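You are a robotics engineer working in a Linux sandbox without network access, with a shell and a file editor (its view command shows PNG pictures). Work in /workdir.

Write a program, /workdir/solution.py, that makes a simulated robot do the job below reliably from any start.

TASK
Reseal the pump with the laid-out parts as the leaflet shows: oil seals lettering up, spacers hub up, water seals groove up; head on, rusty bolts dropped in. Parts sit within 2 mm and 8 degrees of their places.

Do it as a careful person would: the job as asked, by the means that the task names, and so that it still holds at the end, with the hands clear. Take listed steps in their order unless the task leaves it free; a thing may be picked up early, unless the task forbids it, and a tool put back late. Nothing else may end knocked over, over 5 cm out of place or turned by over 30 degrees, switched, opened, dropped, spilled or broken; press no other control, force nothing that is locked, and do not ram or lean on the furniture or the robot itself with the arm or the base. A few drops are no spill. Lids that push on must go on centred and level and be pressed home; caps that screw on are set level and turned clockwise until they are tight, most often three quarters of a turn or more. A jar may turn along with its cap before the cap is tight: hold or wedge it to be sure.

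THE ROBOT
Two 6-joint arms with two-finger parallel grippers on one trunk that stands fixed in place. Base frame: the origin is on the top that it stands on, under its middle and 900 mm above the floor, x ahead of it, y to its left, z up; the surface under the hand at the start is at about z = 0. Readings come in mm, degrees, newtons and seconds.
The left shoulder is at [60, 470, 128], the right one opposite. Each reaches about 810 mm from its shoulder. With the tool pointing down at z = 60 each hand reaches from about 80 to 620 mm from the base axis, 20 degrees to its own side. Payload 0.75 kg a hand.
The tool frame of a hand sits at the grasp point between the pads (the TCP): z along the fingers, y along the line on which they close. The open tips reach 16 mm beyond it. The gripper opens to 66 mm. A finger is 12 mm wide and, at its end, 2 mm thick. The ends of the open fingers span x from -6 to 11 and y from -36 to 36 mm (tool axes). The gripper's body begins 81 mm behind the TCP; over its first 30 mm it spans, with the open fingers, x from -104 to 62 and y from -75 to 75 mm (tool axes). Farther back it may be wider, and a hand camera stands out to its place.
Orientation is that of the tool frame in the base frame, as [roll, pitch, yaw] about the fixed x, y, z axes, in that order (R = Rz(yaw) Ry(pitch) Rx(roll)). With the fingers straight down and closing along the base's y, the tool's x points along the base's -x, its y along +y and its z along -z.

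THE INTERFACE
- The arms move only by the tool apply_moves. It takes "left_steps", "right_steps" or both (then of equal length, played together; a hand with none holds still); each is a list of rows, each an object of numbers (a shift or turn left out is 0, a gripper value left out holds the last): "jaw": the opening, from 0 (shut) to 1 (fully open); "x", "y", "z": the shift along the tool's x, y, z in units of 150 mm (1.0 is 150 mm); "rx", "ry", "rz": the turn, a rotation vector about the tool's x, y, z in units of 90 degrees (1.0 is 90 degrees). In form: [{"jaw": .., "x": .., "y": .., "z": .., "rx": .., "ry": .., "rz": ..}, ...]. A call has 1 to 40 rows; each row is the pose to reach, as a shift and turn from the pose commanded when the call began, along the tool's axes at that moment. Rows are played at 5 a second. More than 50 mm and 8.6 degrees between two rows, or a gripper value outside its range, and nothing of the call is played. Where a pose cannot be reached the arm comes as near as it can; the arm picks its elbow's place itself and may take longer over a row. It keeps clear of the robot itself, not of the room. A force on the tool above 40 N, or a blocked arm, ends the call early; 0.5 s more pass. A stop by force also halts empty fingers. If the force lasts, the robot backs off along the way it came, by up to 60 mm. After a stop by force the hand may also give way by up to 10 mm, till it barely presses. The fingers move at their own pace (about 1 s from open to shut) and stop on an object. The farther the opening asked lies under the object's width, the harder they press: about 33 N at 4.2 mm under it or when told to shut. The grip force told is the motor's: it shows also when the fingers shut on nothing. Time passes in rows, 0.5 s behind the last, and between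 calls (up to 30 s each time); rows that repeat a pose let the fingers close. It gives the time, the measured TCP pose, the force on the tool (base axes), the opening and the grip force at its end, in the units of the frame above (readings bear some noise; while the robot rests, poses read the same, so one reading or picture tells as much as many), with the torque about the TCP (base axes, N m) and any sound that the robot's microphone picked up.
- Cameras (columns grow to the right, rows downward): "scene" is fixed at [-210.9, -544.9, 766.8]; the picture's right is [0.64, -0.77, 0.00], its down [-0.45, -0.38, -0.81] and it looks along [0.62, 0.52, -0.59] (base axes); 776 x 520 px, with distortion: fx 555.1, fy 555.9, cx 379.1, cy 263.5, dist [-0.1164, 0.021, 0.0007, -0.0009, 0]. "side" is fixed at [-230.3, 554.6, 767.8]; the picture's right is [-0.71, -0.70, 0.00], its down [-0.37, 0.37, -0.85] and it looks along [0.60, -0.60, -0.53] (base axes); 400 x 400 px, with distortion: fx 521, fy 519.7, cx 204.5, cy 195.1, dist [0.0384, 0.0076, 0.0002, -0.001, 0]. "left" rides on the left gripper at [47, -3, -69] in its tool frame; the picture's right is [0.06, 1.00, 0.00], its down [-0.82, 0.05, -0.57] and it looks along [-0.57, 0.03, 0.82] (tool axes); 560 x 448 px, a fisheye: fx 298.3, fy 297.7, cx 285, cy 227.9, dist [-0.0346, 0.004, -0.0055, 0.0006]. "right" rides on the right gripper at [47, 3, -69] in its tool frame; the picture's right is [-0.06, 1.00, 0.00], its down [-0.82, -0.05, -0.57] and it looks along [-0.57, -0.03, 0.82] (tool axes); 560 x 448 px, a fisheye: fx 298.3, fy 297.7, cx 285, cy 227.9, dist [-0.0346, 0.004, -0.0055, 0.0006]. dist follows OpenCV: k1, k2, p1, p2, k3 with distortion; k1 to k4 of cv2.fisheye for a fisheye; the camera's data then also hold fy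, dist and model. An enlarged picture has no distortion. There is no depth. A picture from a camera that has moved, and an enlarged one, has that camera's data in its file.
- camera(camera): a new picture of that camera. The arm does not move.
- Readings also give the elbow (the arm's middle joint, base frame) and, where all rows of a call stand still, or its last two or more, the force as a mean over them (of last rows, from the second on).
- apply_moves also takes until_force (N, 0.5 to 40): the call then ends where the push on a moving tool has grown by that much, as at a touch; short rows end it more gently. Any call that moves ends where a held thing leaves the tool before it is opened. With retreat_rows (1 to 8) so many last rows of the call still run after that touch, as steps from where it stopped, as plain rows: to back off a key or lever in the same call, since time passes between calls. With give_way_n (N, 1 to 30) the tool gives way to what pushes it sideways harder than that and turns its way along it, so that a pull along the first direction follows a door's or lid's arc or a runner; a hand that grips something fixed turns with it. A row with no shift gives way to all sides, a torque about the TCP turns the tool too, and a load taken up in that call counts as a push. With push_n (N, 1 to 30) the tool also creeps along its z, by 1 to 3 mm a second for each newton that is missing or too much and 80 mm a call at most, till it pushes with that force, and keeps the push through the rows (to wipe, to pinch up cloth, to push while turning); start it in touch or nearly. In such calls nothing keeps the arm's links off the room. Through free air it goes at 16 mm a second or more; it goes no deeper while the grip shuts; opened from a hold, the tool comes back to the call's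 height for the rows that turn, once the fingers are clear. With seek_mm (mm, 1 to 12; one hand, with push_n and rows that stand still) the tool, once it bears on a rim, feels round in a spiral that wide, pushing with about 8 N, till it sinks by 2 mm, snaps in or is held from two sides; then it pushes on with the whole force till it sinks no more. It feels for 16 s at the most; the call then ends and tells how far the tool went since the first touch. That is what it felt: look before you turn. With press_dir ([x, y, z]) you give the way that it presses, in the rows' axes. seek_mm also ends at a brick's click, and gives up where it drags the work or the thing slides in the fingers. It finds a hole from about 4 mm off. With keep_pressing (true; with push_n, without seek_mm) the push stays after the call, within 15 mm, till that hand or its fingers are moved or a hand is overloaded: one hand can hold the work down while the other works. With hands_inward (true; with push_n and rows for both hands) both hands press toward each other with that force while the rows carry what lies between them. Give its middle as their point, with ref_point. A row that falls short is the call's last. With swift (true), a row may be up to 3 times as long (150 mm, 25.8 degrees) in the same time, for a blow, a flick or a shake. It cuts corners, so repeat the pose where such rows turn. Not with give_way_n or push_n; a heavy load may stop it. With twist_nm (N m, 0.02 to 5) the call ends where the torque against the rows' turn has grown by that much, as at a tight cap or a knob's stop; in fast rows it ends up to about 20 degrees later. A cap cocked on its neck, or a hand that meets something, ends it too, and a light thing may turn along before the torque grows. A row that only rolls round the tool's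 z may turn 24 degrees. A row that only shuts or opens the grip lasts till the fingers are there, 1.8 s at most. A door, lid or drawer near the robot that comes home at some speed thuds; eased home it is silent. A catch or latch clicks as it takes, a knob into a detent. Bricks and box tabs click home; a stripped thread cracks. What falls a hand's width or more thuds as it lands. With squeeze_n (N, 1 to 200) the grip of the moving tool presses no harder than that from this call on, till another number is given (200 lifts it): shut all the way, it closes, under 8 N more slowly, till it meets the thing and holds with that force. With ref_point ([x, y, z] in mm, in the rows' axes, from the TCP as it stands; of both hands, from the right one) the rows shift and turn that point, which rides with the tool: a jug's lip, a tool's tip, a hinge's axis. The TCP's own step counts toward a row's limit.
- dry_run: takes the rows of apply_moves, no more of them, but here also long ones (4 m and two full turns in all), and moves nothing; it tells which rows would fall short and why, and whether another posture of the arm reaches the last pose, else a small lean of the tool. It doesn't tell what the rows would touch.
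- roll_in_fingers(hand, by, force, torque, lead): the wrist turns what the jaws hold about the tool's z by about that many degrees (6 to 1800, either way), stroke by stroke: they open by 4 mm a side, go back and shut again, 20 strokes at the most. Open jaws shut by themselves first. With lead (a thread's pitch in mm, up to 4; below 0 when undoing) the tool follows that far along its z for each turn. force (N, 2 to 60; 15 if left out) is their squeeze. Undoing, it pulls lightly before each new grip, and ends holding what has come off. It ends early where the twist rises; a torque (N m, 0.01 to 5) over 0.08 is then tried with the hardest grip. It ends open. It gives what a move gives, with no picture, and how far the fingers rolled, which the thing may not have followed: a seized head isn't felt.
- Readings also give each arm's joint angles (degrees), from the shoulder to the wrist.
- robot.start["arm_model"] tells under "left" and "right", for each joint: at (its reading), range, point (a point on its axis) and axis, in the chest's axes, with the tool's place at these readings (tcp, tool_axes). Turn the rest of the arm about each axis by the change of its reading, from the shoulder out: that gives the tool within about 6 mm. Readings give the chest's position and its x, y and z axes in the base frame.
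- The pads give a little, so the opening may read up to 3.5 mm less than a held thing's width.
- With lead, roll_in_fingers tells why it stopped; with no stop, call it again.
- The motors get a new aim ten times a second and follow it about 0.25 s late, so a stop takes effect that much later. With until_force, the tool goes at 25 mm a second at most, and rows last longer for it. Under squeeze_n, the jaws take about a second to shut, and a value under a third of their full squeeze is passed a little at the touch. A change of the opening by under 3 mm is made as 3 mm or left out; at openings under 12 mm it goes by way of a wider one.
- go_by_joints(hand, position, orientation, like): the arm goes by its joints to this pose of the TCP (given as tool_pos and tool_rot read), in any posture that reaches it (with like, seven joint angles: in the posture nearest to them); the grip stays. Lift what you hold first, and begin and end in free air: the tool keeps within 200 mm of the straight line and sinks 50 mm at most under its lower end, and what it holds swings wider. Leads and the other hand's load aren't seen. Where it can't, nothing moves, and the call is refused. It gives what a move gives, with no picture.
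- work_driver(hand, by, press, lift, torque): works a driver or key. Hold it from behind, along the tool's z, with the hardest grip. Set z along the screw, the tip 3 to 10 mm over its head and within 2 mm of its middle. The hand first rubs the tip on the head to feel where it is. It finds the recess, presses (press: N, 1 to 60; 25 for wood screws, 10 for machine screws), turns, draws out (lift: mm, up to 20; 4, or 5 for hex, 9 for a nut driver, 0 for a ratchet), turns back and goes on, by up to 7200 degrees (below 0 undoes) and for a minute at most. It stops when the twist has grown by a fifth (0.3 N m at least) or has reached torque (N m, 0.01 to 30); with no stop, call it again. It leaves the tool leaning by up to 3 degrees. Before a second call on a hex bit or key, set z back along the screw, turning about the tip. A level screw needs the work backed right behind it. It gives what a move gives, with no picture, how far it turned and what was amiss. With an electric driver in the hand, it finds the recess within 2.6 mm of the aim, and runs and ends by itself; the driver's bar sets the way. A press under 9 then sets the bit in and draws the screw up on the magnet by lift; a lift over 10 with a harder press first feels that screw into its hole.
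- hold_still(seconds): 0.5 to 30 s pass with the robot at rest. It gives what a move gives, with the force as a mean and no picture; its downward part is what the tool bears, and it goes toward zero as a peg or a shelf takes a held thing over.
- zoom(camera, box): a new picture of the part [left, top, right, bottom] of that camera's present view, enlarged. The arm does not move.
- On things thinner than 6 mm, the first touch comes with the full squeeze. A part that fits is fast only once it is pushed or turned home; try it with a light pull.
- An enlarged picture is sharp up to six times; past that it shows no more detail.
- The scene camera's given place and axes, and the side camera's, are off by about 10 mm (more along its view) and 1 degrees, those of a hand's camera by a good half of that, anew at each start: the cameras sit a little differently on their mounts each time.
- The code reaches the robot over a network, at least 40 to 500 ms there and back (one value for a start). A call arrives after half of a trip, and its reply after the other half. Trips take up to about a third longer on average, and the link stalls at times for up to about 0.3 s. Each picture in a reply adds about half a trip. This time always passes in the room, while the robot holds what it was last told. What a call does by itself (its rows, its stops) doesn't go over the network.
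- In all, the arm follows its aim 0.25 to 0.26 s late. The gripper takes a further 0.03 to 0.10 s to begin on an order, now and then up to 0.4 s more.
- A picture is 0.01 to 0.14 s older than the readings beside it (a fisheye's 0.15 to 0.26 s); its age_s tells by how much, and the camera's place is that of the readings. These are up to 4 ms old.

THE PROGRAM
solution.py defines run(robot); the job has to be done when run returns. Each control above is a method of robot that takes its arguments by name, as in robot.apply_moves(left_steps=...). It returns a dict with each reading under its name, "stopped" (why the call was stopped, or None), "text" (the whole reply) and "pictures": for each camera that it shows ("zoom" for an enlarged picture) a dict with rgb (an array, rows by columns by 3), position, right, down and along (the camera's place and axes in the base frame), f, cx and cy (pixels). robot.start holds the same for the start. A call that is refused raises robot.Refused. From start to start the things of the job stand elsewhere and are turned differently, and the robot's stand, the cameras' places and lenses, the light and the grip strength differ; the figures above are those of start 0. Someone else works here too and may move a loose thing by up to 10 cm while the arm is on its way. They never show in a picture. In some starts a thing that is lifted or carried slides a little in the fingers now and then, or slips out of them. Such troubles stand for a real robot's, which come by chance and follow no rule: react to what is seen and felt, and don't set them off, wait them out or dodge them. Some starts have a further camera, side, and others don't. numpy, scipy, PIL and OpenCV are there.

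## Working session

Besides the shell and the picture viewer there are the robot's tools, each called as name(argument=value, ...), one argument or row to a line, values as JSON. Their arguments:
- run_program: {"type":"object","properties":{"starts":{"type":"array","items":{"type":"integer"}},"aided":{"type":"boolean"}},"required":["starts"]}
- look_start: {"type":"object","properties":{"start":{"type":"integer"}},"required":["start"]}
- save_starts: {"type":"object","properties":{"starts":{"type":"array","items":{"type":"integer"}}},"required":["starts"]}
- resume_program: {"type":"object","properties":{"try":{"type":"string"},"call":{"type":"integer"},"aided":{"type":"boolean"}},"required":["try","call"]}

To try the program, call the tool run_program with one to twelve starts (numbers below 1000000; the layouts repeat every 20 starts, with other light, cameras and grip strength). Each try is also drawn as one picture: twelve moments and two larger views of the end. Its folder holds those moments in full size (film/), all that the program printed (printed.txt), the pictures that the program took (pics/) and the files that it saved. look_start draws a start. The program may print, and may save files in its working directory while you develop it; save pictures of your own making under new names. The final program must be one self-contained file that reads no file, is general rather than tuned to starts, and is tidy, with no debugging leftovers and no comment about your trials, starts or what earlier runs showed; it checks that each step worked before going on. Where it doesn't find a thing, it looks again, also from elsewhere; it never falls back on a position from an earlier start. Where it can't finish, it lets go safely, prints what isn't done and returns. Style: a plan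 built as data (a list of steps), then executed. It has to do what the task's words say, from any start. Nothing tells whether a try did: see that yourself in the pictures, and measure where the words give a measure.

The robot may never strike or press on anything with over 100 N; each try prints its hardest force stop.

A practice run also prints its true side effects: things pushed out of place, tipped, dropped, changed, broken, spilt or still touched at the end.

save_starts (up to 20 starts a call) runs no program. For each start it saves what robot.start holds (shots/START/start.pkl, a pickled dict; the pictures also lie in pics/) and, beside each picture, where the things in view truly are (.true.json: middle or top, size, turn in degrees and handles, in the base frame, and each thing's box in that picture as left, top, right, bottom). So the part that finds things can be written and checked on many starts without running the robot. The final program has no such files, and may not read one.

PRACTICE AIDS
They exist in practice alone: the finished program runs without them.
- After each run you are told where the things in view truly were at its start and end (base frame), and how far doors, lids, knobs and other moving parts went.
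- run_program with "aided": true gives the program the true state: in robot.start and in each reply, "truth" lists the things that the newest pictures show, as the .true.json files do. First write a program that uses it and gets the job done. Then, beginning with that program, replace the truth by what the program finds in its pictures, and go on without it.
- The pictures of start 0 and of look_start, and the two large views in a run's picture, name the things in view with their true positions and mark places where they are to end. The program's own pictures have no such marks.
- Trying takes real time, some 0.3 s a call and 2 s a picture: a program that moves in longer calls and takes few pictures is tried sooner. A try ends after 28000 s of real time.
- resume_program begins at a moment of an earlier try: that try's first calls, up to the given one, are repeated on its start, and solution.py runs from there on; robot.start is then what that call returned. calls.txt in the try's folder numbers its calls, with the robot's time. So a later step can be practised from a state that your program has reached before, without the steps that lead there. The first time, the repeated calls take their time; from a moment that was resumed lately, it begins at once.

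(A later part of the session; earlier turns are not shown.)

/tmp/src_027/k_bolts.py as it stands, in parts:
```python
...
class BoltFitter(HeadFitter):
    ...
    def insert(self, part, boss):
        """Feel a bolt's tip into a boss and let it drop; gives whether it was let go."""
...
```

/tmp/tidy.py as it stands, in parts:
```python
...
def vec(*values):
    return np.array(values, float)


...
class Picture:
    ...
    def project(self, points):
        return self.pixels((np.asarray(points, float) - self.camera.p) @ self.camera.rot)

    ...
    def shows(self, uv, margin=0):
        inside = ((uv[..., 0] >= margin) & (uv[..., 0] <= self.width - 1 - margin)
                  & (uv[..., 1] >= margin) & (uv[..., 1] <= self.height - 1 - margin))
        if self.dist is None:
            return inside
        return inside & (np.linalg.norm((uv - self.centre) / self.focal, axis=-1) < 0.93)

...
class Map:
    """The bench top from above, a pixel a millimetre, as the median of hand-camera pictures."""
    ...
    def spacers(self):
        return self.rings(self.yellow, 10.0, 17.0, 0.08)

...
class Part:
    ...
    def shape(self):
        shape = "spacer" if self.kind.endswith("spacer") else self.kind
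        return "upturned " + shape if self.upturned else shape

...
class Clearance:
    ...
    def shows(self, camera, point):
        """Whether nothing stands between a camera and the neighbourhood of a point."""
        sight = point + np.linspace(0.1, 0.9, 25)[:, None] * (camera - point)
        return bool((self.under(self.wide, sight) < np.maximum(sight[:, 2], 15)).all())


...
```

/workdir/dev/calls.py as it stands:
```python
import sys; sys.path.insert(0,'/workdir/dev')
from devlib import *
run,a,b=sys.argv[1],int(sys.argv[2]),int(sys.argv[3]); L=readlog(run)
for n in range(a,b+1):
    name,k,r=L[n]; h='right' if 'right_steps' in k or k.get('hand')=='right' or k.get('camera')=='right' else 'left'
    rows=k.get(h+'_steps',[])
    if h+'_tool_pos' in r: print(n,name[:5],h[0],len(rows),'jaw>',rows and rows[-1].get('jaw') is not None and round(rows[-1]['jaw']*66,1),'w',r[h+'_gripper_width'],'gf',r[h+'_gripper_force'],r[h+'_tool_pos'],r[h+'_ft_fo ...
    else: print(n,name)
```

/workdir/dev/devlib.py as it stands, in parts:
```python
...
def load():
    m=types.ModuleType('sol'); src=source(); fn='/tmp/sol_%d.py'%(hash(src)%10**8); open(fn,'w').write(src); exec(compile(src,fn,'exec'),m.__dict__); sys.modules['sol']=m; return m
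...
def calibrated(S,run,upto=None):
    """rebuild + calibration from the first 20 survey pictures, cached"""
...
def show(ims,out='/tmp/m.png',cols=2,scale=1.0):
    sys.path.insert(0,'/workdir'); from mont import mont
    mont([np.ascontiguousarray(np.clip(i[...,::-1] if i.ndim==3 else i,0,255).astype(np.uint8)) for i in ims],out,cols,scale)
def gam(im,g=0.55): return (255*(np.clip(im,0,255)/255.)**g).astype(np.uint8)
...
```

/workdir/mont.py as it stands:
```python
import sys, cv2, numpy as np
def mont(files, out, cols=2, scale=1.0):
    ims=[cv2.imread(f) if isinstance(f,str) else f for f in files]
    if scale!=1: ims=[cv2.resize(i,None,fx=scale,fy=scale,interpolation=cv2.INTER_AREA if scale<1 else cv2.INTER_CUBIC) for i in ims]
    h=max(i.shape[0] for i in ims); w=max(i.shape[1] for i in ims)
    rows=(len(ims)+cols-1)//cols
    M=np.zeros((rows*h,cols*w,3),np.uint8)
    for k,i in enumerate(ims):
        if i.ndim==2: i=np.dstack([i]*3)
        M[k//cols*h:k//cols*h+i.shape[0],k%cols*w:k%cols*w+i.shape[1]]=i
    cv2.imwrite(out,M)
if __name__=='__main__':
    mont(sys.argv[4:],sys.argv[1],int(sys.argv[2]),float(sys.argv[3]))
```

```bash
cd /workdir; sed -n '/STEP head on the pump/,/STEP bolt in boss 1/p' runs/041_start82/out.txt | cut -c1-150 | grep  "hop\|round tower\|took head\|lifted\|STOPPED\|swung" | head -70; sed -n '/STEP head on the pump/,/STEP bolt in boss 1/p' runs/041_start84/out.txt | cut -c1-150 | grep -v "over pump\|came to\|in hand\|aligned"; for r in runs/041_* runs/040_* runs/036_*; do [ -d $r ] && echo $r $(grep -m1 "took head" $r/out.txt | awk '{print $(NF-1)}') hops $(grep -c "] hop " $r/out.txt) slips $(grep -c "left the tool" $r/out.txt) rounds $(grep -c "RESULT head" $r/out.txt) settle $(grep -c "] settle" $r/out.txt) missed $(grep -c "]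 missed" $r/out.txt); done
```

```text
[440] hop left 26 -32 140 [ 50.29  48.84  60.26 -31.65  29.3   40.98]
[447] round tower [5.1  1.43 1.91]
[450] took head left 25.40 [-1.6   1.28  2.55] 20.40 918.50
[451] lifted 30.65 [ 50.26  49.35  54.04 -28.79  33.24  36.96] [-7.60 11.30 -2.20] 14.60
[452] STOPPED stopped in row 1 (left hand): the held thing left the tool; the commanded pose is now the measured one
[505] hop left 26 -36 160 [ 47.85  47.64  62.32 -15.44  24.02  18.54]
[512] round tower [-0.21  0.27  0.19]
[514] took head left 25.40 [-0.5   0.18 -0.28] 20.10 1047.50
[515] lifted 32.40 [ 47.89  47.63  56.28 -14.07  29.07  17.32] [-18.30 21.30 -8.50] 25.40
[517] STOPPED stopped in row 32 (left hand): the held thing left the tool; the commanded pose is now the measured one
[519] swung [319.71  62.31  59.25] [ 74.5   46.34  54.96 -44.09 106.96 126.9 ] [2.40 -7.70 -4.30] 0.00
[570] hop left 26 -28 -80 [ 49.21  33.33  77.91  17.75  69.25 -91.41]
[573] round tower [ 0.88 -0.19  0.34]
[575] took head left 27.50 [ 1.05  0.49 -0.48] 20.40 1183.50
[576] STOPPED stopped in row 7 (left hand): the held thing left the tool; the commanded pose is now the measured one
[578] lifted 47.47 [ 49.09  31.52  71.82  17.9   73.42 -90.07] [3.30 -1.90 -6.00] 0.00
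[583] hop right 26 16 50 [60.19 37.74 70.3   0.21 51.73 22.74]
[587] round tower [ 1.21 -0.37  1.63]
[589] took head right 27.70 [2.12 1.21 0.83] 20.00 1214.20
[590] STOPPED stopped in row 9 (right hand): the held thing left the tool; the commanded pose is now the measured one
[592] lifted 51.78 [60.24 36.7  63.14 -0.11 56.6  22.58] [1.00 2.90 -6.60] 0.00
[597] hop left 26 -16 50 [ 68.61  41.44  67.63 -35.22  81.02 112.34]
[602] round tower [-0.07 -0.55  0.35]
[604] took head left 25.40 [-0.64 -0.86 -0.71] 19.80 1249.30
[605] lifted 28.53 [ 68.69  41.69  61.5  -35.22  86.2  109.22] [-7.40 19.00 -12.00] 25.40
[607] STOPPED stopped in row 2 (left hand): the held thing left the tool; the commanded pose is now the measured one
[609] swung [364.52  38.24  51.98] [ 68.64  40.28  60.61 -37.22  86.56 109.4 ] [2.20 -5.30 -4.10] 0.00
[614] hop left 26 -28 -70 [ 46.42  37.2   72.94  24.9   71.34 -94.76]
[619] round tower [ 0.22  2.46 -0.69]
[622] took head left 25.30 [ 1.22 -0.58  0.32] 19.60 1283.90
[623] lifted 26.74 [ 46.36  37.48  67.2   23.95  76.39 -92.54] [-12.80 12.60 -13.50] 25.00
[625] swung [151.31  42.01  30.7 ] [  74.25   37.52   66.8     6.99  100.28 -156.15] [3.20 -7.50 -14.30] 25.00
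[640] round tower [-1.03 -0.03 -0.64]
[642] took head left 25.40 [-1.2  -0.09 -0.72] 19.80 1329.90
[460] === STEP head on the pump t 943 real 1411
[462] head [484.85  39.1   -3.28] [ 0.35  0.6  -0.92] 89.91 0.99 39.85 [1.00 1.00 1.00 1.00 0.88 1.00 1.00]
[462] RESULT head [  98.61 -220.41  -82.79] [-0.08 -0.08 90.03]
[462] hop left 26 -24 110 [ 55.67  41.05  70.83 -42.47  50.72  80.86]
[468] round tower [2.92 1.13 2.61]
[471] took head left 25.50 [-1.71  0.61  1.87] 29.90 971.70
[472] lifted 32.40 [ 55.52  41.47  64.14 -40.71  54.79  76.94] [-12.40 18.70 -10.80] 25.50
[474] swung [163.19  81.14  34.43] [ 79.77  41.53  63.36  -9.93 114.78 167.67] [1.00 -2.80 -12.60] 25.50
[475] set down 10.06 [ 79.82  43.43  65.07  -9.77 110.59 168.06] [2.10 -8.70 17.10] 25.50 986.30
[476] set down 9.96 [ 79.82  43.44  65.08  -9.77 110.57 168.07] [-2.00 4.10 15.00] 25.50 988.20
[481] head [163.53  78.9   -0.49] [-0.29  0.23  2.79] 173.52 0.98 48.00 [1.00 1.00 1.00 1.00 1.00 0.97 0.99]
[481] RESULT head [-222.8  -181.31  -80.62] [ -0.1    0.07 173.65]
[483] seat [-0.88  0.25  0.03] [-0.01  0.01  0.03] 0.97 [0.83 1.00 1.00 1.00 1.00]
[485] head [163.83  78.63  -0.44] [ 0.3  -0.27  0.05] 173.52 0.98 48.00 [1.00 1.00 1.00 1.00 1.00 0.98 0.97]
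[490] round tower [1.72 0.61 2.45]
[493] took head left 25.80 [-0.53  0.19  2.01] 29.60 1024.50
[499] plug 17.90 [-10.65  -4.06  48.54] [ 0.22  1.65 54.13] 1033.00
[500] STOPPED stopped in row 8 (left hand): the held thing left the tool; the commanded pose is now the measured one
[504] LOST the head has slipped out of the fingers
[546] spacers []
[546] stock [[water seal [386.87 229.49  95.25]] [oil seal [387.24 259.21  81.72]] [oil seal [387.12 288.67  81.51]] [oil seal [386.72 228.66  83.14]]
[548] head [159.17  73.49  -0.41] [0.67 0.99 1.94] 171.20 0.99 42.00 [1.00 1.00 1.00 1.00 1.00 0.99 0.99]
[548] RESULT head [-227.14 -186.73  -80.55] [ -0.14   0.04 171.33]
[550] seat [-0.88 -0.03  0.15] [-0.01  0.01  0.02] 0.97 [0.83 1.00 1.00 1.00 1.00]
[552] head [158.88  74.07  -0.23] [-0.29  0.59  0.18] 171.20 0.99 46.00 [1.00 1.00 1.00 1.00 1.00 0.97 1.00]
[556] round tower [-0.85 -0.06 -0.64]
[558] took head left 25.50 [-0.86  0.2  -0.83] 30.00 1174.40
[574] head [387.41 259.74  79.3 ] [ 1.04  0.93 -0.26] 0.21 0.97 48.00 [1.00 1.00 1.00 1.00 1.00 0.96 0.94]
[574] RESULT head [ 0.53  0.03 -0.42] [-0.   -0.15  0.34]
[574] === STEP bolt in boss 1 t 1210 real 1915
runs/041_start80 24.50 hops 2 slips 1 rounds 0 settle 0 missed 0
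runs/041_start81 28.90 hops 2 slips 0 rounds 4 settle 2 missed 0
runs/041_start82 20.40 hops 6 slips 6 rounds 8 settle 3 missed 1
runs/041_start83 26.50 hops 1 slips 1 rounds 3 settle 2 missed 0
runs/041_start84 29.90 hops 1 slips 1 rounds 4 settle 2 missed 0
runs/041_start85 25.20 hops 1 slips 2 rounds 3 settle 3 missed 1
runs/041_start86 33.00 hops 1 slips 2 rounds 3 settle 2 missed 0
runs/041_start87 32.90 hops 1 slips 0 rounds 3 settle 2 missed 0
runs/041_start88 32.90 hops 1 slips 0 rounds 3 settle 2 missed 0
runs/041_start89 32.70 hops 1 slips 2 rounds 3 settle 2 missed 1
runs/041_start90 28.80 hops 1 slips 1 rounds 3 settle 3 missed 1
runs/041_start92 23.80 hops 1 slips 2 rounds 3 settle 3 missed 0
runs/040_start68 32.60 hops 1 slips 1 rounds 3 settle 2 missed 0
runs/040_start69 33.10 hops 1 slips 3 rounds 3 settle 3 missed 0
runs/040_start70 32.50 hops 1 slips 1 rounds 3 settle 2 missed 0
runs/040_start71 33.30 hops 3 slips 3 rounds 5 settle 2 missed 1
runs/040_start72 32.80 hops 1 slips 0 rounds 3 settle 0 missed 17
runs/040_start73 22.50 hops 2 slips 0 rounds 4 settle 4 missed 1
runs/040_start74 33.00 hops 1 slips 0 rounds 3 settle 2 missed 0
runs/040_start75 22.10 hops 1 slips 0 rounds 3 settle 2 missed 0
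runs/040_start76 26.60 hops 1 slips 0 rounds 3 settle 3 missed 0
runs/040_start77 33.20 hops 1 slips 0 rounds 3 settle 2 missed 1
runs/040_start78 32.10 hops 1 slips 0 rounds 3 settle 2 missed 4
runs/040_start79 33.00 hops 1 slips 0 rounds 3 settle 2 missed 0
runs/036_start35 23.90 hops 1 slips 1 rounds 3 settle 2 missed 0
runs/036_start48 32.60 hops 1 slips 0 rounds 3 settle 3 missed 3
runs/036_start51 33.10 hops 3 slips 2 rounds 5 settle 3 missed 0
runs/036_start56 22.40 hops 1 slips 5 rounds 9 settle 0 missed 0
runs/036_start60 33.00 hops 1 slips 0 rounds 3 settle 3 missed 1
runs/036_start61 25.80 hops 2 slips 3 rounds 4 settle 2 missed 1
runs/036_start62 20.20 hops 1 slips 0 rounds 3 settle 2 missed 0
runs/036_start63 32.80 hops 1 slips 1 rounds 3 settle 3 missed 0
runs/036_start64 30.80 hops 1 slips 2 rounds 4 settle 0 missed 0
runs/036_start65 31.00 hops 1 slips 2 rounds 3 settle 2 missed 0
runs/036_start66 33.10 hops 1 slips 3 rounds 5 settle 2 missed 1
runs/036_start67 21.10 hops 1 slips 0 rounds 3 settle 2 missed 0
```

```bash
cd /workdir; grep -H "has slipped out\|not held" runs/03[0136]_start*/out.txt runs/04*_start*/out.txt | grep -v "head\|raise\|Lost:" | cut -c1-110; cat dev/src/i_rings.py dev/src/f_bench.py
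```

```text
runs/030_start34/out.txt:[291] not held water seal 19.90
runs/030_start35/out.txt:[259] not held clean spacer 0.00
runs/030_start38/out.txt:[198] not held clean spacer 0.00
runs/030_start38/out.txt:[207] not held clean spacer 0.00
runs/030_start40/out.txt:[243] not held scuffed spacer 0.00
runs/030_start41/out.txt:[257] not held clean spacer 0.00
runs/030_start43/out.txt:[255] not held clean spacer 0.00
runs/030_start45/out.txt:[278] not held water seal 20.50
runs/030_start46/out.txt:[205] not held clean spacer 0.00
runs/030_start46/out.txt:[218] not held clean spacer 0.00
runs/030_start46/out.txt:[274] not held clean spacer 0.00
runs/030_start46/out.txt:[333] not held clean spacer 0.00
runs/030_start46/out.txt:[345] not held clean spacer 1.90
runs/030_start46/out.txt:[403] not held clean spacer 9.60
runs/030_start46/out.txt:[566] not held water seal 20.70
runs/030_start47/out.txt:[216] not held clean spacer 0.00
runs/031_start41/out.txt:[416] not held water seal 19.40
runs/031_start46/out.txt:[309] not held water seal 20.70
runs/031_start55/out.txt:[239] not held clean spacer 18.50
runs/033_start28/out.txt:[113] not held oil seal 0.00
runs/033_start28/out.txt:[687] not held bolt 4.40
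runs/033_start28/out.txt:[699] not held bolt 4.80
runs/033_start28/out.txt:[711] not held bolt 4.80
runs/033_start35/out.txt:[236] LOST the clean spacer has slipped out of the fingers
runs/033_start35/out.txt:[286] not held clean spacer 0.00
runs/033_start35/out.txt:[295] not held clean spacer 0.00
runs/033_start35/out.txt:[309] not held clean spacer 0.70
runs/033_start50/out.txt:[428] not held water seal 20.70
runs/033_start53/out.txt:[300] not held water seal 20.80
runs/033_start53/out.txt:[374] not held water seal 20.80
runs/033_start56/out.txt:[227] LOST the scuffed spacer has slipped out of the fingers
runs/036_start48/out.txt:[519] not held bolt 4.60
runs/036_start48/out.txt:[531] not held bolt 4.30
runs/036_start51/out.txt:[249] LOST the clean spacer has slipped out of the fingers
runs/036_start56/out.txt:[313] not held clean spacer 0.00
runs/036_start61/out.txt:[242] not held clean spacer 0.00
runs/036_start64/out.txt:[361] not held water seal 19.80
runs/036_start65/out.txt:[192] LOST the clean spacer has slipped out of the fingers
runs/040_start70/out.txt:[421] not held water seal 20.80
runs/041_start80/out.txt:[243] LOST the clean spacer has slipped out of the fingers
runs/041_start82/out.txt:[276] LOST the clean spacer has slipped out of the fingers
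runs/041_start84/out.txt:[295] not held water seal 19.90
runs/041_start85/out.txt:[423] not held water seal 20.10
runs/041_start92/out.txt:[293] not held clean spacer 0.00
# ---------------------------------------------------------------- fitting the rings

SEATS = {"oil seal": 0.0, "spacer": 4.6}  # above the pump's top
SPACER_HEIGHT = 8.1
# The way of a ring onto a plunger's top: mm toward its low side, mm up, degrees of tilt.
HOOK = [(2.2, 3.5, 30), (2.2, -1.2, 30), (-1.8, -1.2, 30), (-1.8, -2, 15), (-1.3, -2.8, 0)]


class RingFitter(Handler):
    """Puts rings on the plungers."""

    def seat(self, part, index):
        z = self.spacer_tops[index] if part.kind == "water seal" else self.pump.p[2] + SEATS[part.shape]
        return np.r_[self.plungers[index, :2], z]

    def along_pump(self, lean=0.0):
        """The attitude in which the fingers close across the row of plungers."""
        return attitude(heading(-self.pump.rot[:, 1]), lean)

    def ring_over(self, part, index, beyond, up, tilt):
        """The tool's pose that holds a ring beyond and above a plunger's top, its far side tilted down."""
        ahead = -self.pump.rot[:, 1]
        rot = self.along_pump(math.degrees(math.asin(part.hold.rot[0, 2])))
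        rot = turn(np.cross(UP, ahead) * tilt) @ swing(rot @ part.hold.rot[:, 2], UP) @ rot
        return pose_at(self.plungers[index] + beyond * ahead + up * UP, part.hold.p, rot)

    def take_aim(self, part, index, tilt, heights):
        """Measure the held ring and its plunger, whose top is at one of these heights, in one picture."""
        arm = self.left
        for _ in range(3):
            if part.hold is None:
                self.fetch(part)
            self.go(arm, self.ring_over(part, index, 16, 16, tilt), load=load_points(part))
            self.check_held(part, arm)
            picture = arm.zoom([self.plungers[index], arm.true_pose()(part.hold.p)], 15)
            share = self.measure_hold(part, arm, picture)
            if share > WELL_SEEN and suits_fitting(part):
                top = np.r_[self.plungers[index, :2], self.pump.p[2]]
                fit = see_plunger(picture, top, self.seat(part, index)[2], heights)
                note("plunger", index, self.pump.inv()(fit.pose.p), fit.share)
                if fit.share > 0.3:
                    self.plungers[index] = fit.pose.p
                return
            self.put_down(part, arm)
        raise Lost("the %s does not stay in the fingers" % part.kind)

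    def hook_on(self, part, index):
        """Hook the bore of a tilted ring over its plunger and level it; gives whether it then slides down."""
        arm, top, at = self.left, self.plungers[index], partial(self.ring_over, part, index)
        beyond, _, tilt = HOOK[0]
        arm.move(at(beyond, 13, tilt), at(beyond, 9, tilt), pace=6)
        arm.align(part.hold.p, at(*HOOK[1])(part.hold.p), 0.8, 4)
        stop = self.pump.p[2] + PLUNGER_STOP - top[2]
        arm.move(*[at(*step) for step in HOOK], at(0, stop - 8, 0), pace=1.5, rest=2)
        felt = arm.true_pose()(part.hold.p) - top
        share = self.measure_hold(part, arm, arm.zoom(top, 19), top)
        ring = arm.true_pose() @ part.hold
        note("hooked", felt, ring.p - top, angle_between(ring.rot[:, 2], UP), arm.reading["left_ft_force"])
        return (share >= HELD and max(felt[2], ring.p[2] - top[2]) < stop - 4.2 and radial(ring.p - top) < 3
                and angle_between(ring.rot[:, 2], UP) < 15)

    def look_at_seat(self, part, index):
        """Find a ring on its plunger; gives its offset from its seat and its tilt."""
        arm, top, seat = self.left, self.plungers[index], self.seat(part, index)
        middle = (seat + top) / 2
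        for yaw in (0, 40, -30):
            arm.move(pose_at(middle, TIP + 38 * unit(TIP - arm.mount.p), rot_z(yaw) @ self.along_pump(-5)), jaw=40, pace=12)
            fit = see_threaded_ring(arm.zoom(middle, 22), part.shape, top, seat[2])
            offset, tilt = fit.pose.p - seat, angle_between(fit.pose.rot[:, 2], UP)
            note("RESULT", part.kind, index, offset, "tilt", tilt, int(heading(fit.pose.rot[:, 2])), fit.share)
            if fit.share > 0.45:
                part.pose = fit.pose
                return offset, tilt
        raise Lost("the %s is not on its plunger" % part.kind)

    def take_off(self, part):
        """Take a ring that sits askew, the fingers closing along the line about which it is tilted."""
        arm, axis, yaw = self.left, part.pose.rot[:, 2], heading(-self.pump.rot[:, 1])
        width, opening, level, _, _ = grip_of(part)
        if angle_between(axis, UP) > 8:
            yaw = min(heading(axis), heading(-axis), key=lambda way: abs(wrap(way - yaw - 40)))
        rot = swing(UP, unit(axis + UP) if angle_between(axis, UP) > 15 else axis) @ attitude(yaw)
        goal = pose_at(part.pose.p + level * axis, TIP, rot)
        arm.move(goal.shifted(28 * UP), goal.shifted(10 * UP), jaw=min(opening, width + 7), pace=10)
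        arm.align(TIP, goal(TIP), 0.6)
        arm.lower(TIP, goal(TIP)[2], urges=1)
        return self.take(part, arm) >= HELD

    def thread_ring(self, part, index):
        """Bring an oil seal or a spacer down its plunger; the fingers open only at the seat."""
        arm, on_plunger = self.left, False
        if part.kind == "oil seal":
            self.push_in_plunger(index, self.pump.p[2] + PLUNGER_STOP)
        for attempt in range(8):
            if not on_plunger:
                self.take_aim(part, index, 11, np.arange(13.5, 22.6 if attempt else 15.1, 0.75))
                if self.hook_on(part, index):
                    arm.rise(self.seat(part, index)[2] - 2 - arm.true_pose()(part.hold.p)[2], 3, rest=2)
                    note("seat", arm.true_pose()(part.hold.p) - self.seat(part, index), arm.reading["left_ft_force"])
                elif self.is_gripped(part, arm):
                    arm.rise(22)
                    if self.is_gripped(part, arm):
                        continue
                self.release(part, arm, max(self.plungers[index, 2] + 6 - arm.true_pose()(TIP)[2], 5))
            offset, tilt = self.look_at_seat(part, index)
            if offset[2] < 3 and radial(offset) < 2 and tilt < 8:
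                self.spacer_tops[index] = part.pose.p[2] + SPACER_HEIGHT
                return
            on_plunger = not self.take_off(part)
        raise Failed("the %s does not go onto its plunger" % part.kind)

    def push_in_plunger(self, index, stop):
        """A plunger that stands far out gives way under a hard ring and wedges a soft one."""
        arm, top = self.left, self.plungers[index]
        self.go(arm, pose_at(np.r_[top[:2], self.pump.p[2] + 28], TIP, self.along_pump()), 0)
        for push in (7, 10, 14):
            arm.lower(TIP, stop - push, 2, rest=3)
            note("pushed in", index, arm.true_pose()(TIP) - np.r_[top[:2], stop], arm.reading["left_ft_force"])
            if arm.true_pose()(TIP)[2] < stop + 1.2:
                break
        top[2] = stop
        arm.rise(14)

    def lay_on(self, part, index):
        """Set a level ring down on its seat; the hand gives way outward as it bears down."""
        arm, seat = self.left, self.seat(part, index)
        goal = self.ring_over(part, index, 0, seat[2] - self.plungers[index, 2], 0)
        arm.follow([(arm.above(goal, 16), 6, True), (arm.above(goal, 7), 3, False)])
        drift = 0.5 * unit((seat - arm.kin.shoulder) * [1, 1, 0])
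        for landing in range(4):
            if landing:
                arm.lower(part.hold.p, seat[2] + 6)
            arm.align(part.hold.p, seat - drift, 0.45, 8)
            arm.lower(part.hold.p, seat[2] - 1.2, 1.5, rest=2)
            miss = (arm.true_pose()(part.hold.p) - seat) * [1, 1, 0]
            note("laid", arm.true_pose()(part.hold.p) - seat, arm.jaw)
            if norm(miss) < 0.85:
                break
            drift += 0.4 * miss
        self.release(part, arm, 12)

    def rub_in(self, part, index):
        """Press lightly on a ring that rests on its plunger's edge, and draw it about till it sinks."""
        arm, seat = self.left, self.seat(part, index)
        offset = (part.pose.p - seat) * [1, 1, 0]

        def tips_at(shift, z):
            return pose_at(seat + shift + z * UP, TIP, self.along_pump())

        arm.move(tips_at(offset, 20), tips_at(offset, 12), jaw=15, pace=8)
        arm.align(TIP, seat + offset + 6 * UP, 0.6, 4)
        arm.lower(TIP, seat[2] + 3.2, 1.5)
        note("rub", arm.true_pose()(TIP) - seat, arm.jaw)
        ways = np.r_[[-unit(offset)], spokes(8) @ rot_z(heading(-offset)).T, [0 * UP]]
        arm.move(*[tips_at(2.3 * way, 3.2) for way in ways], pace=1.2)
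        note("rubbed", arm.true_pose()(TIP) - seat)
        arm.rise(12)

    def lay_ring(self, part, index):
        """Put a water seal on its spacer, round the end of the plunger."""
        self.push_in_plunger(index, self.spacer_tops[index] + PLUNGER_STOP - SEATS["spacer"] - SPACER_HEIGHT)
        on_plunger = False
        for attempt in range(6):
            if not on_plunger:
                self.take_aim(part, index, 0, [self.plungers[index, 2] - self.pump.p[2]])
                self.lay_on(part, index)
            for rubs in range(3):
                offset, tilt = self.look_at_seat(part, index)
                slack = 1 + 0.15 * attempt
                if offset[2] < slack and radial(offset) < slack and tilt < 3 * slack:
                    return
                if rubs == 2 or radial(offset) > 1.2:
                    break
                self.rub_in(part, index)
            on_plunger = not self.take_off(part)
        raise Failed("the %s does not go onto its plunger" % part.kind)
# ---------------------------------------------------------------- what stands on the bench

TRUNK_ROOM = 50.0  # round the robot's own trunk
PUMP_HEIGHT = 81.0
PUMP_BOXES = [(-66, 66, -97, 97, 14), (-45, 45, -68, 68, 82), (-8, 8, -38, 38, 103), (-50, 50, 68, 135, 100)]
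HEAD_BOXES = [(-30, 30, -67, 67, 25), (-10, 10, -67, 67, 48), (-11, 11, -42, 42, 58)]


class Part:
    """A loose part: where it lies, or how a hand holds it."""

    def __init__(self, kind, pose, upturned=False):
        self.kind, self.pose, self.upturned = kind, pose, upturned
        self.fitted = False
        self.hold = self.first_hold = None

    @property
    def shape(self):
        shape = "spacer" if self.kind.endswith("spacer") else self.kind
        return "upturned " + shape if self.upturned else shape

    @property
    def middle(self):
        return middle_of(self.kind, self.pose)


def disc(radius):
    return cv2.getStructuringElement(cv2.MORPH_ELLIPSE, (2 * radius + 1, 2 * radius + 1))


def finger_points(jaw):
    """Points on the fingers, in the tool's frame."""
    return np.array([TIP + (x * (6 + 0.15 * back), side * (jaw / 2 + out * min(2 + 0.5 * back, 38)), -back)
                     for back in (0, 4, 9, 16, 25, 36, 50, 65, 80) for x in (-1, -0.5, 0, 0.5, 1)
                     for side in (-1, 1) for out in (0, 1)])


BODY = np.array([(x, y, z) for x in np.linspace(-62, 62, 7) for y in np.linspace(-75, 75, 8) for z in (-81, -125)]
                + [(x, y, z) for x in (-104, -83) for y in (-30, -10, 10, 30) for z in (-81, -125)]
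                + [(x, y, z) for x in (30, 50, 70) for y in (-22, 0, 22) for z in (-64, -90)]
                + [(45 * x, 45 * y, z) for x, y, _ in spokes(8) for z in (-160, -200)], float)


class Bench:
    """A map of heights: the pump, the parts and all else that the survey showed."""

    def __init__(self, chart, pump, parts):
        self.low, self.pump, self.parts = chart.low, pump, parts
        self.clutter = np.zeros(chart.dark.shape, np.float32)
        known = cv2.dilate(np.uint8(self.heights() > 0), disc(3))
        brass = cv2.dilate(known, disc(25)) & cv2.dilate(np.uint8(chart.yellow > 0.08), disc(3))
        taken = cv2.morphologyEx(np.uint8(chart.taken()) & ~(known | brass), cv2.MORPH_OPEN, disc(1))
        broad = taken & cv2.dilate(cv2.morphologyEx(taken, cv2.MORPH_OPEN, disc(16)), disc(8))
        rim = np.ones_like(taken)
        rim[1:-35, 1:-1] = chart.views[1:-35, 1:-1] == 0
        self.clutter += np.maximum(7 * taken, 19 * broad)
        self.clutter[(rim & taken) > 0] = 100

    def draw_boxes(self, heights, pose, boxes, foot):
        for x0, x1, y0, y1, top in sorted(boxes, key=lambda box: box[4]):
            corners = pose([(x0, y0, 0), (x1, y0, 0), (x1, y1, 0), (x0, y1, 0)])[:, :2] - self.low
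            cv2.fillConvexPoly(heights, np.int32(np.round(corners[:, ::-1])), float(foot + top))

    def heights(self, but=None):
        heights = self.clutter.copy()
        self.draw_boxes(heights, self.pump, PUMP_BOXES, 0)
        for part in self.parts:
            if part is but or part.hold is not None:
                continue
            if part.kind == "head":
                self.draw_boxes(heights, part.pose, HEAD_BOXES, part.pose.p[2])
                continue
            ends = part.pose(np.outer((0, -34) if part.kind == "bolt" else (0, 0), UP))
            width, top = {"bolt": (9, 5), "spacer": (26, 8)}.get(part.kind.split()[-1], (21, 5))
            layer = np.zeros_like(heights)
            cv2.line(layer, *np.int32(np.round(ends[:, 1::-1] - self.low[::-1])).tolist(), float(ends[0, 2] + top), width)
            heights = np.maximum(heights, layer)
        return heights

    def under(self, image, points):
        """A map's values under these points."""
        index = np.clip(np.round(points[..., :2] - self.low).astype(int), 0, np.array(image.shape) - 1)
        return image[index[..., 0], index[..., 1]]

    def room(self, but=None):
        """How far each spot lies from the nearest thing and from the map's edge."""
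        return ndimage.distance_transform_edt(np.pad(self.heights(but)[1:-1, 1:-1] == 0, 1))


class Clearance:
    """Judges poses of a hand against the heights on the bench."""

    def __init__(self, bench, jaw, but=None):
        self.under, self.heights = bench.under, bench.heights(but)
        self.near = cv2.dilate(self.heights, disc(3))
        self.wide = cv2.dilate(self.heights, disc(10))
        self.fingers = finger_points(jaw)

    def clear(self, points, gap):
        return bool((points[:, 2] > self.under(self.wide, points) + gap).all() and radial(points).min() > TRUNK_ROOM)

    def cost(self, pose):
        """Grows as the fingers come near small things; infinite if the hand would strike something."""
        fingers, body = pose(self.fingers), pose(BODY)
        near = self.under(self.near, fingers)
        if not self.clear(body, 5) or ((near > 12) & (near > fingers[:, 2])).any():
            return math.inf
        height = np.maximum(fingers[:, 2], 0.1)
        return 3.0 * (self.under(self.heights, fingers) > height).sum() + 0.7 * (near > height).sum()

    def passes(self, poses, load):
        """Whether the hand, and these points of its load, can swing through these poses."""
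        return self.clear(np.concatenate([pose(np.r_[self.fingers, BODY, load]) for pose in poses]), 12)

    def shows(self, camera, point):
        """Whether nothing stands between a camera and the neighbourhood of a point."""
        sight = point + np.linspace(0.1, 0.9, 25)[:, None] * (camera - point)
        return bool((self.under(self.wide, sight) < np.maximum(sight[:, 2], 15)).all())
```

```bash
cd /workdir; cat > /tmp/t9.py <<'E'
import sys; sys.path.insert(0,'/workdir/dev')
from devlib import *
import cv2
S=load(); S.note=lambda *a:None
L,arms,P=calibrated(S,'041_start80')
print([ (p.n,p.arm.hand) for p in P if p.dist is not None])
a=[p for p in P if p.dist is not None and p.n<100]; b=[p for p in P if p.dist is not None and 243<p.n<286]
ims=[]
for pics in (a,b):
    m=S.Map(pics,3); im=np.clip(np.exp(m.colour)*140,0,255).astype(np.uint8); ims.append(np.ascontiguousarray(im[::-1,::-1]))
    print([(s[0][:2],round(float(s[1]),2)) for s in m.spacers()[:6]])
show(ims,'/tmp/m2.png',2,1.0)
ims=[]
for p in b:
    uv=p.project(S.vec(522,191,12))
    if p.shows(uv,20):
        u,v=uv.astype(int); im=np.pad(p.rgb,((40,40),(40,40),(0,0)))[v:v+80,u:u+80]; ims.append(gam(cv2.resize(im,None,fx=4,fy=4,interpolation=cv2.INTER_CUBIC),0.7))
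show(ims,'/tmp/m.png',5,1.0)
from mont import mont
A,B=cv2.imread('/tmp/m2.png'),cv2.imread('/tmp/m.png'); w=max(A.shape[1],B.shape[1]); cv2.imwrite('/tmp/m.png',np.vstack([np.pad(x,((0,0),(0,w-x.shape[1]),(0,0))) for x in (A,B)]))
E
python /tmp/t9.py; python dev/calls.py 041_start80 236 243 | cut -c1-220
```

```text
[(5, 'right'), (7, 'right'), (9, 'right'), (11, 'right'), (13, 'right'), (15, 'right'), (17, 'right'), (19, 'right'), (21, 'right'), (23, 'right'), (26, 'left'), (28, 'left'), (30, 'left'), (32, 'left'), (34, 'left'), (36, 'left'), (38, 'left'), (40, 'left'), (42, 'left'), (44, 'left'), (246, 'right'), (248, 'right'), (250, 'right'), (252, 'right'), (254, 'right'), (256, 'right'), (258, 'right'), (260, 'right'), (262, 'right'), (264, 'right'), (267, 'left'), (269, 'left'), (271, 'left'), (273, 'left'), (275, 'left'), (277, 'left'), (279, 'left'), (281, 'left'), (283, 'left'), (285, 'left')]
[(array([289.,  24.]), 0.46), (array([438.,  26.]), 0.44), (array([ 372., -262.]), 0.36), (array([620., -20.]), 0.11)]
[(array([632., -12.]), 0.22), (array([511., -27.]), 0.09)]
236 apply l 5 jaw> False w 22.7 gf 0.3 [438.2, 23.7, 21.7] [-8.9, 11.0, 2.8]  []
237 apply l 2 jaw> 0.0 w 17.6 gf 13.7 [438.5, 23.4, 21.9] [-10.5, 11.5, 2.1]  []
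238 apply l 7 jaw> False w 17.6 gf 14.1 [439.3, 24.2, 40.4] [1.4, -1.2, -6.9]  []
239 zoom
240 apply l 15 jaw> False w 0.0 gf 19.8 [396.2, 220.3, 135.4] [-0.9, 1.1, -0.1] stopped in row 15 (left hand): the held thing left the tool; []
241 go_by r 0 jaw> [] w 22.7 gf 0.1 [266.1, -415.6, 242.1] [-6.1, -2.5, -5.8]  []
242 go_by l 0 jaw> [] w 0.0 gf 19.4 [396.3, 220.4, 135.5] [0.0, 0.8, -1.9]  []
243 apply l 4 jaw> False w 0.0 gf 19.6 [394.4, 220.2, 136.3] [2.0, -1.7, 5.3]  []
```

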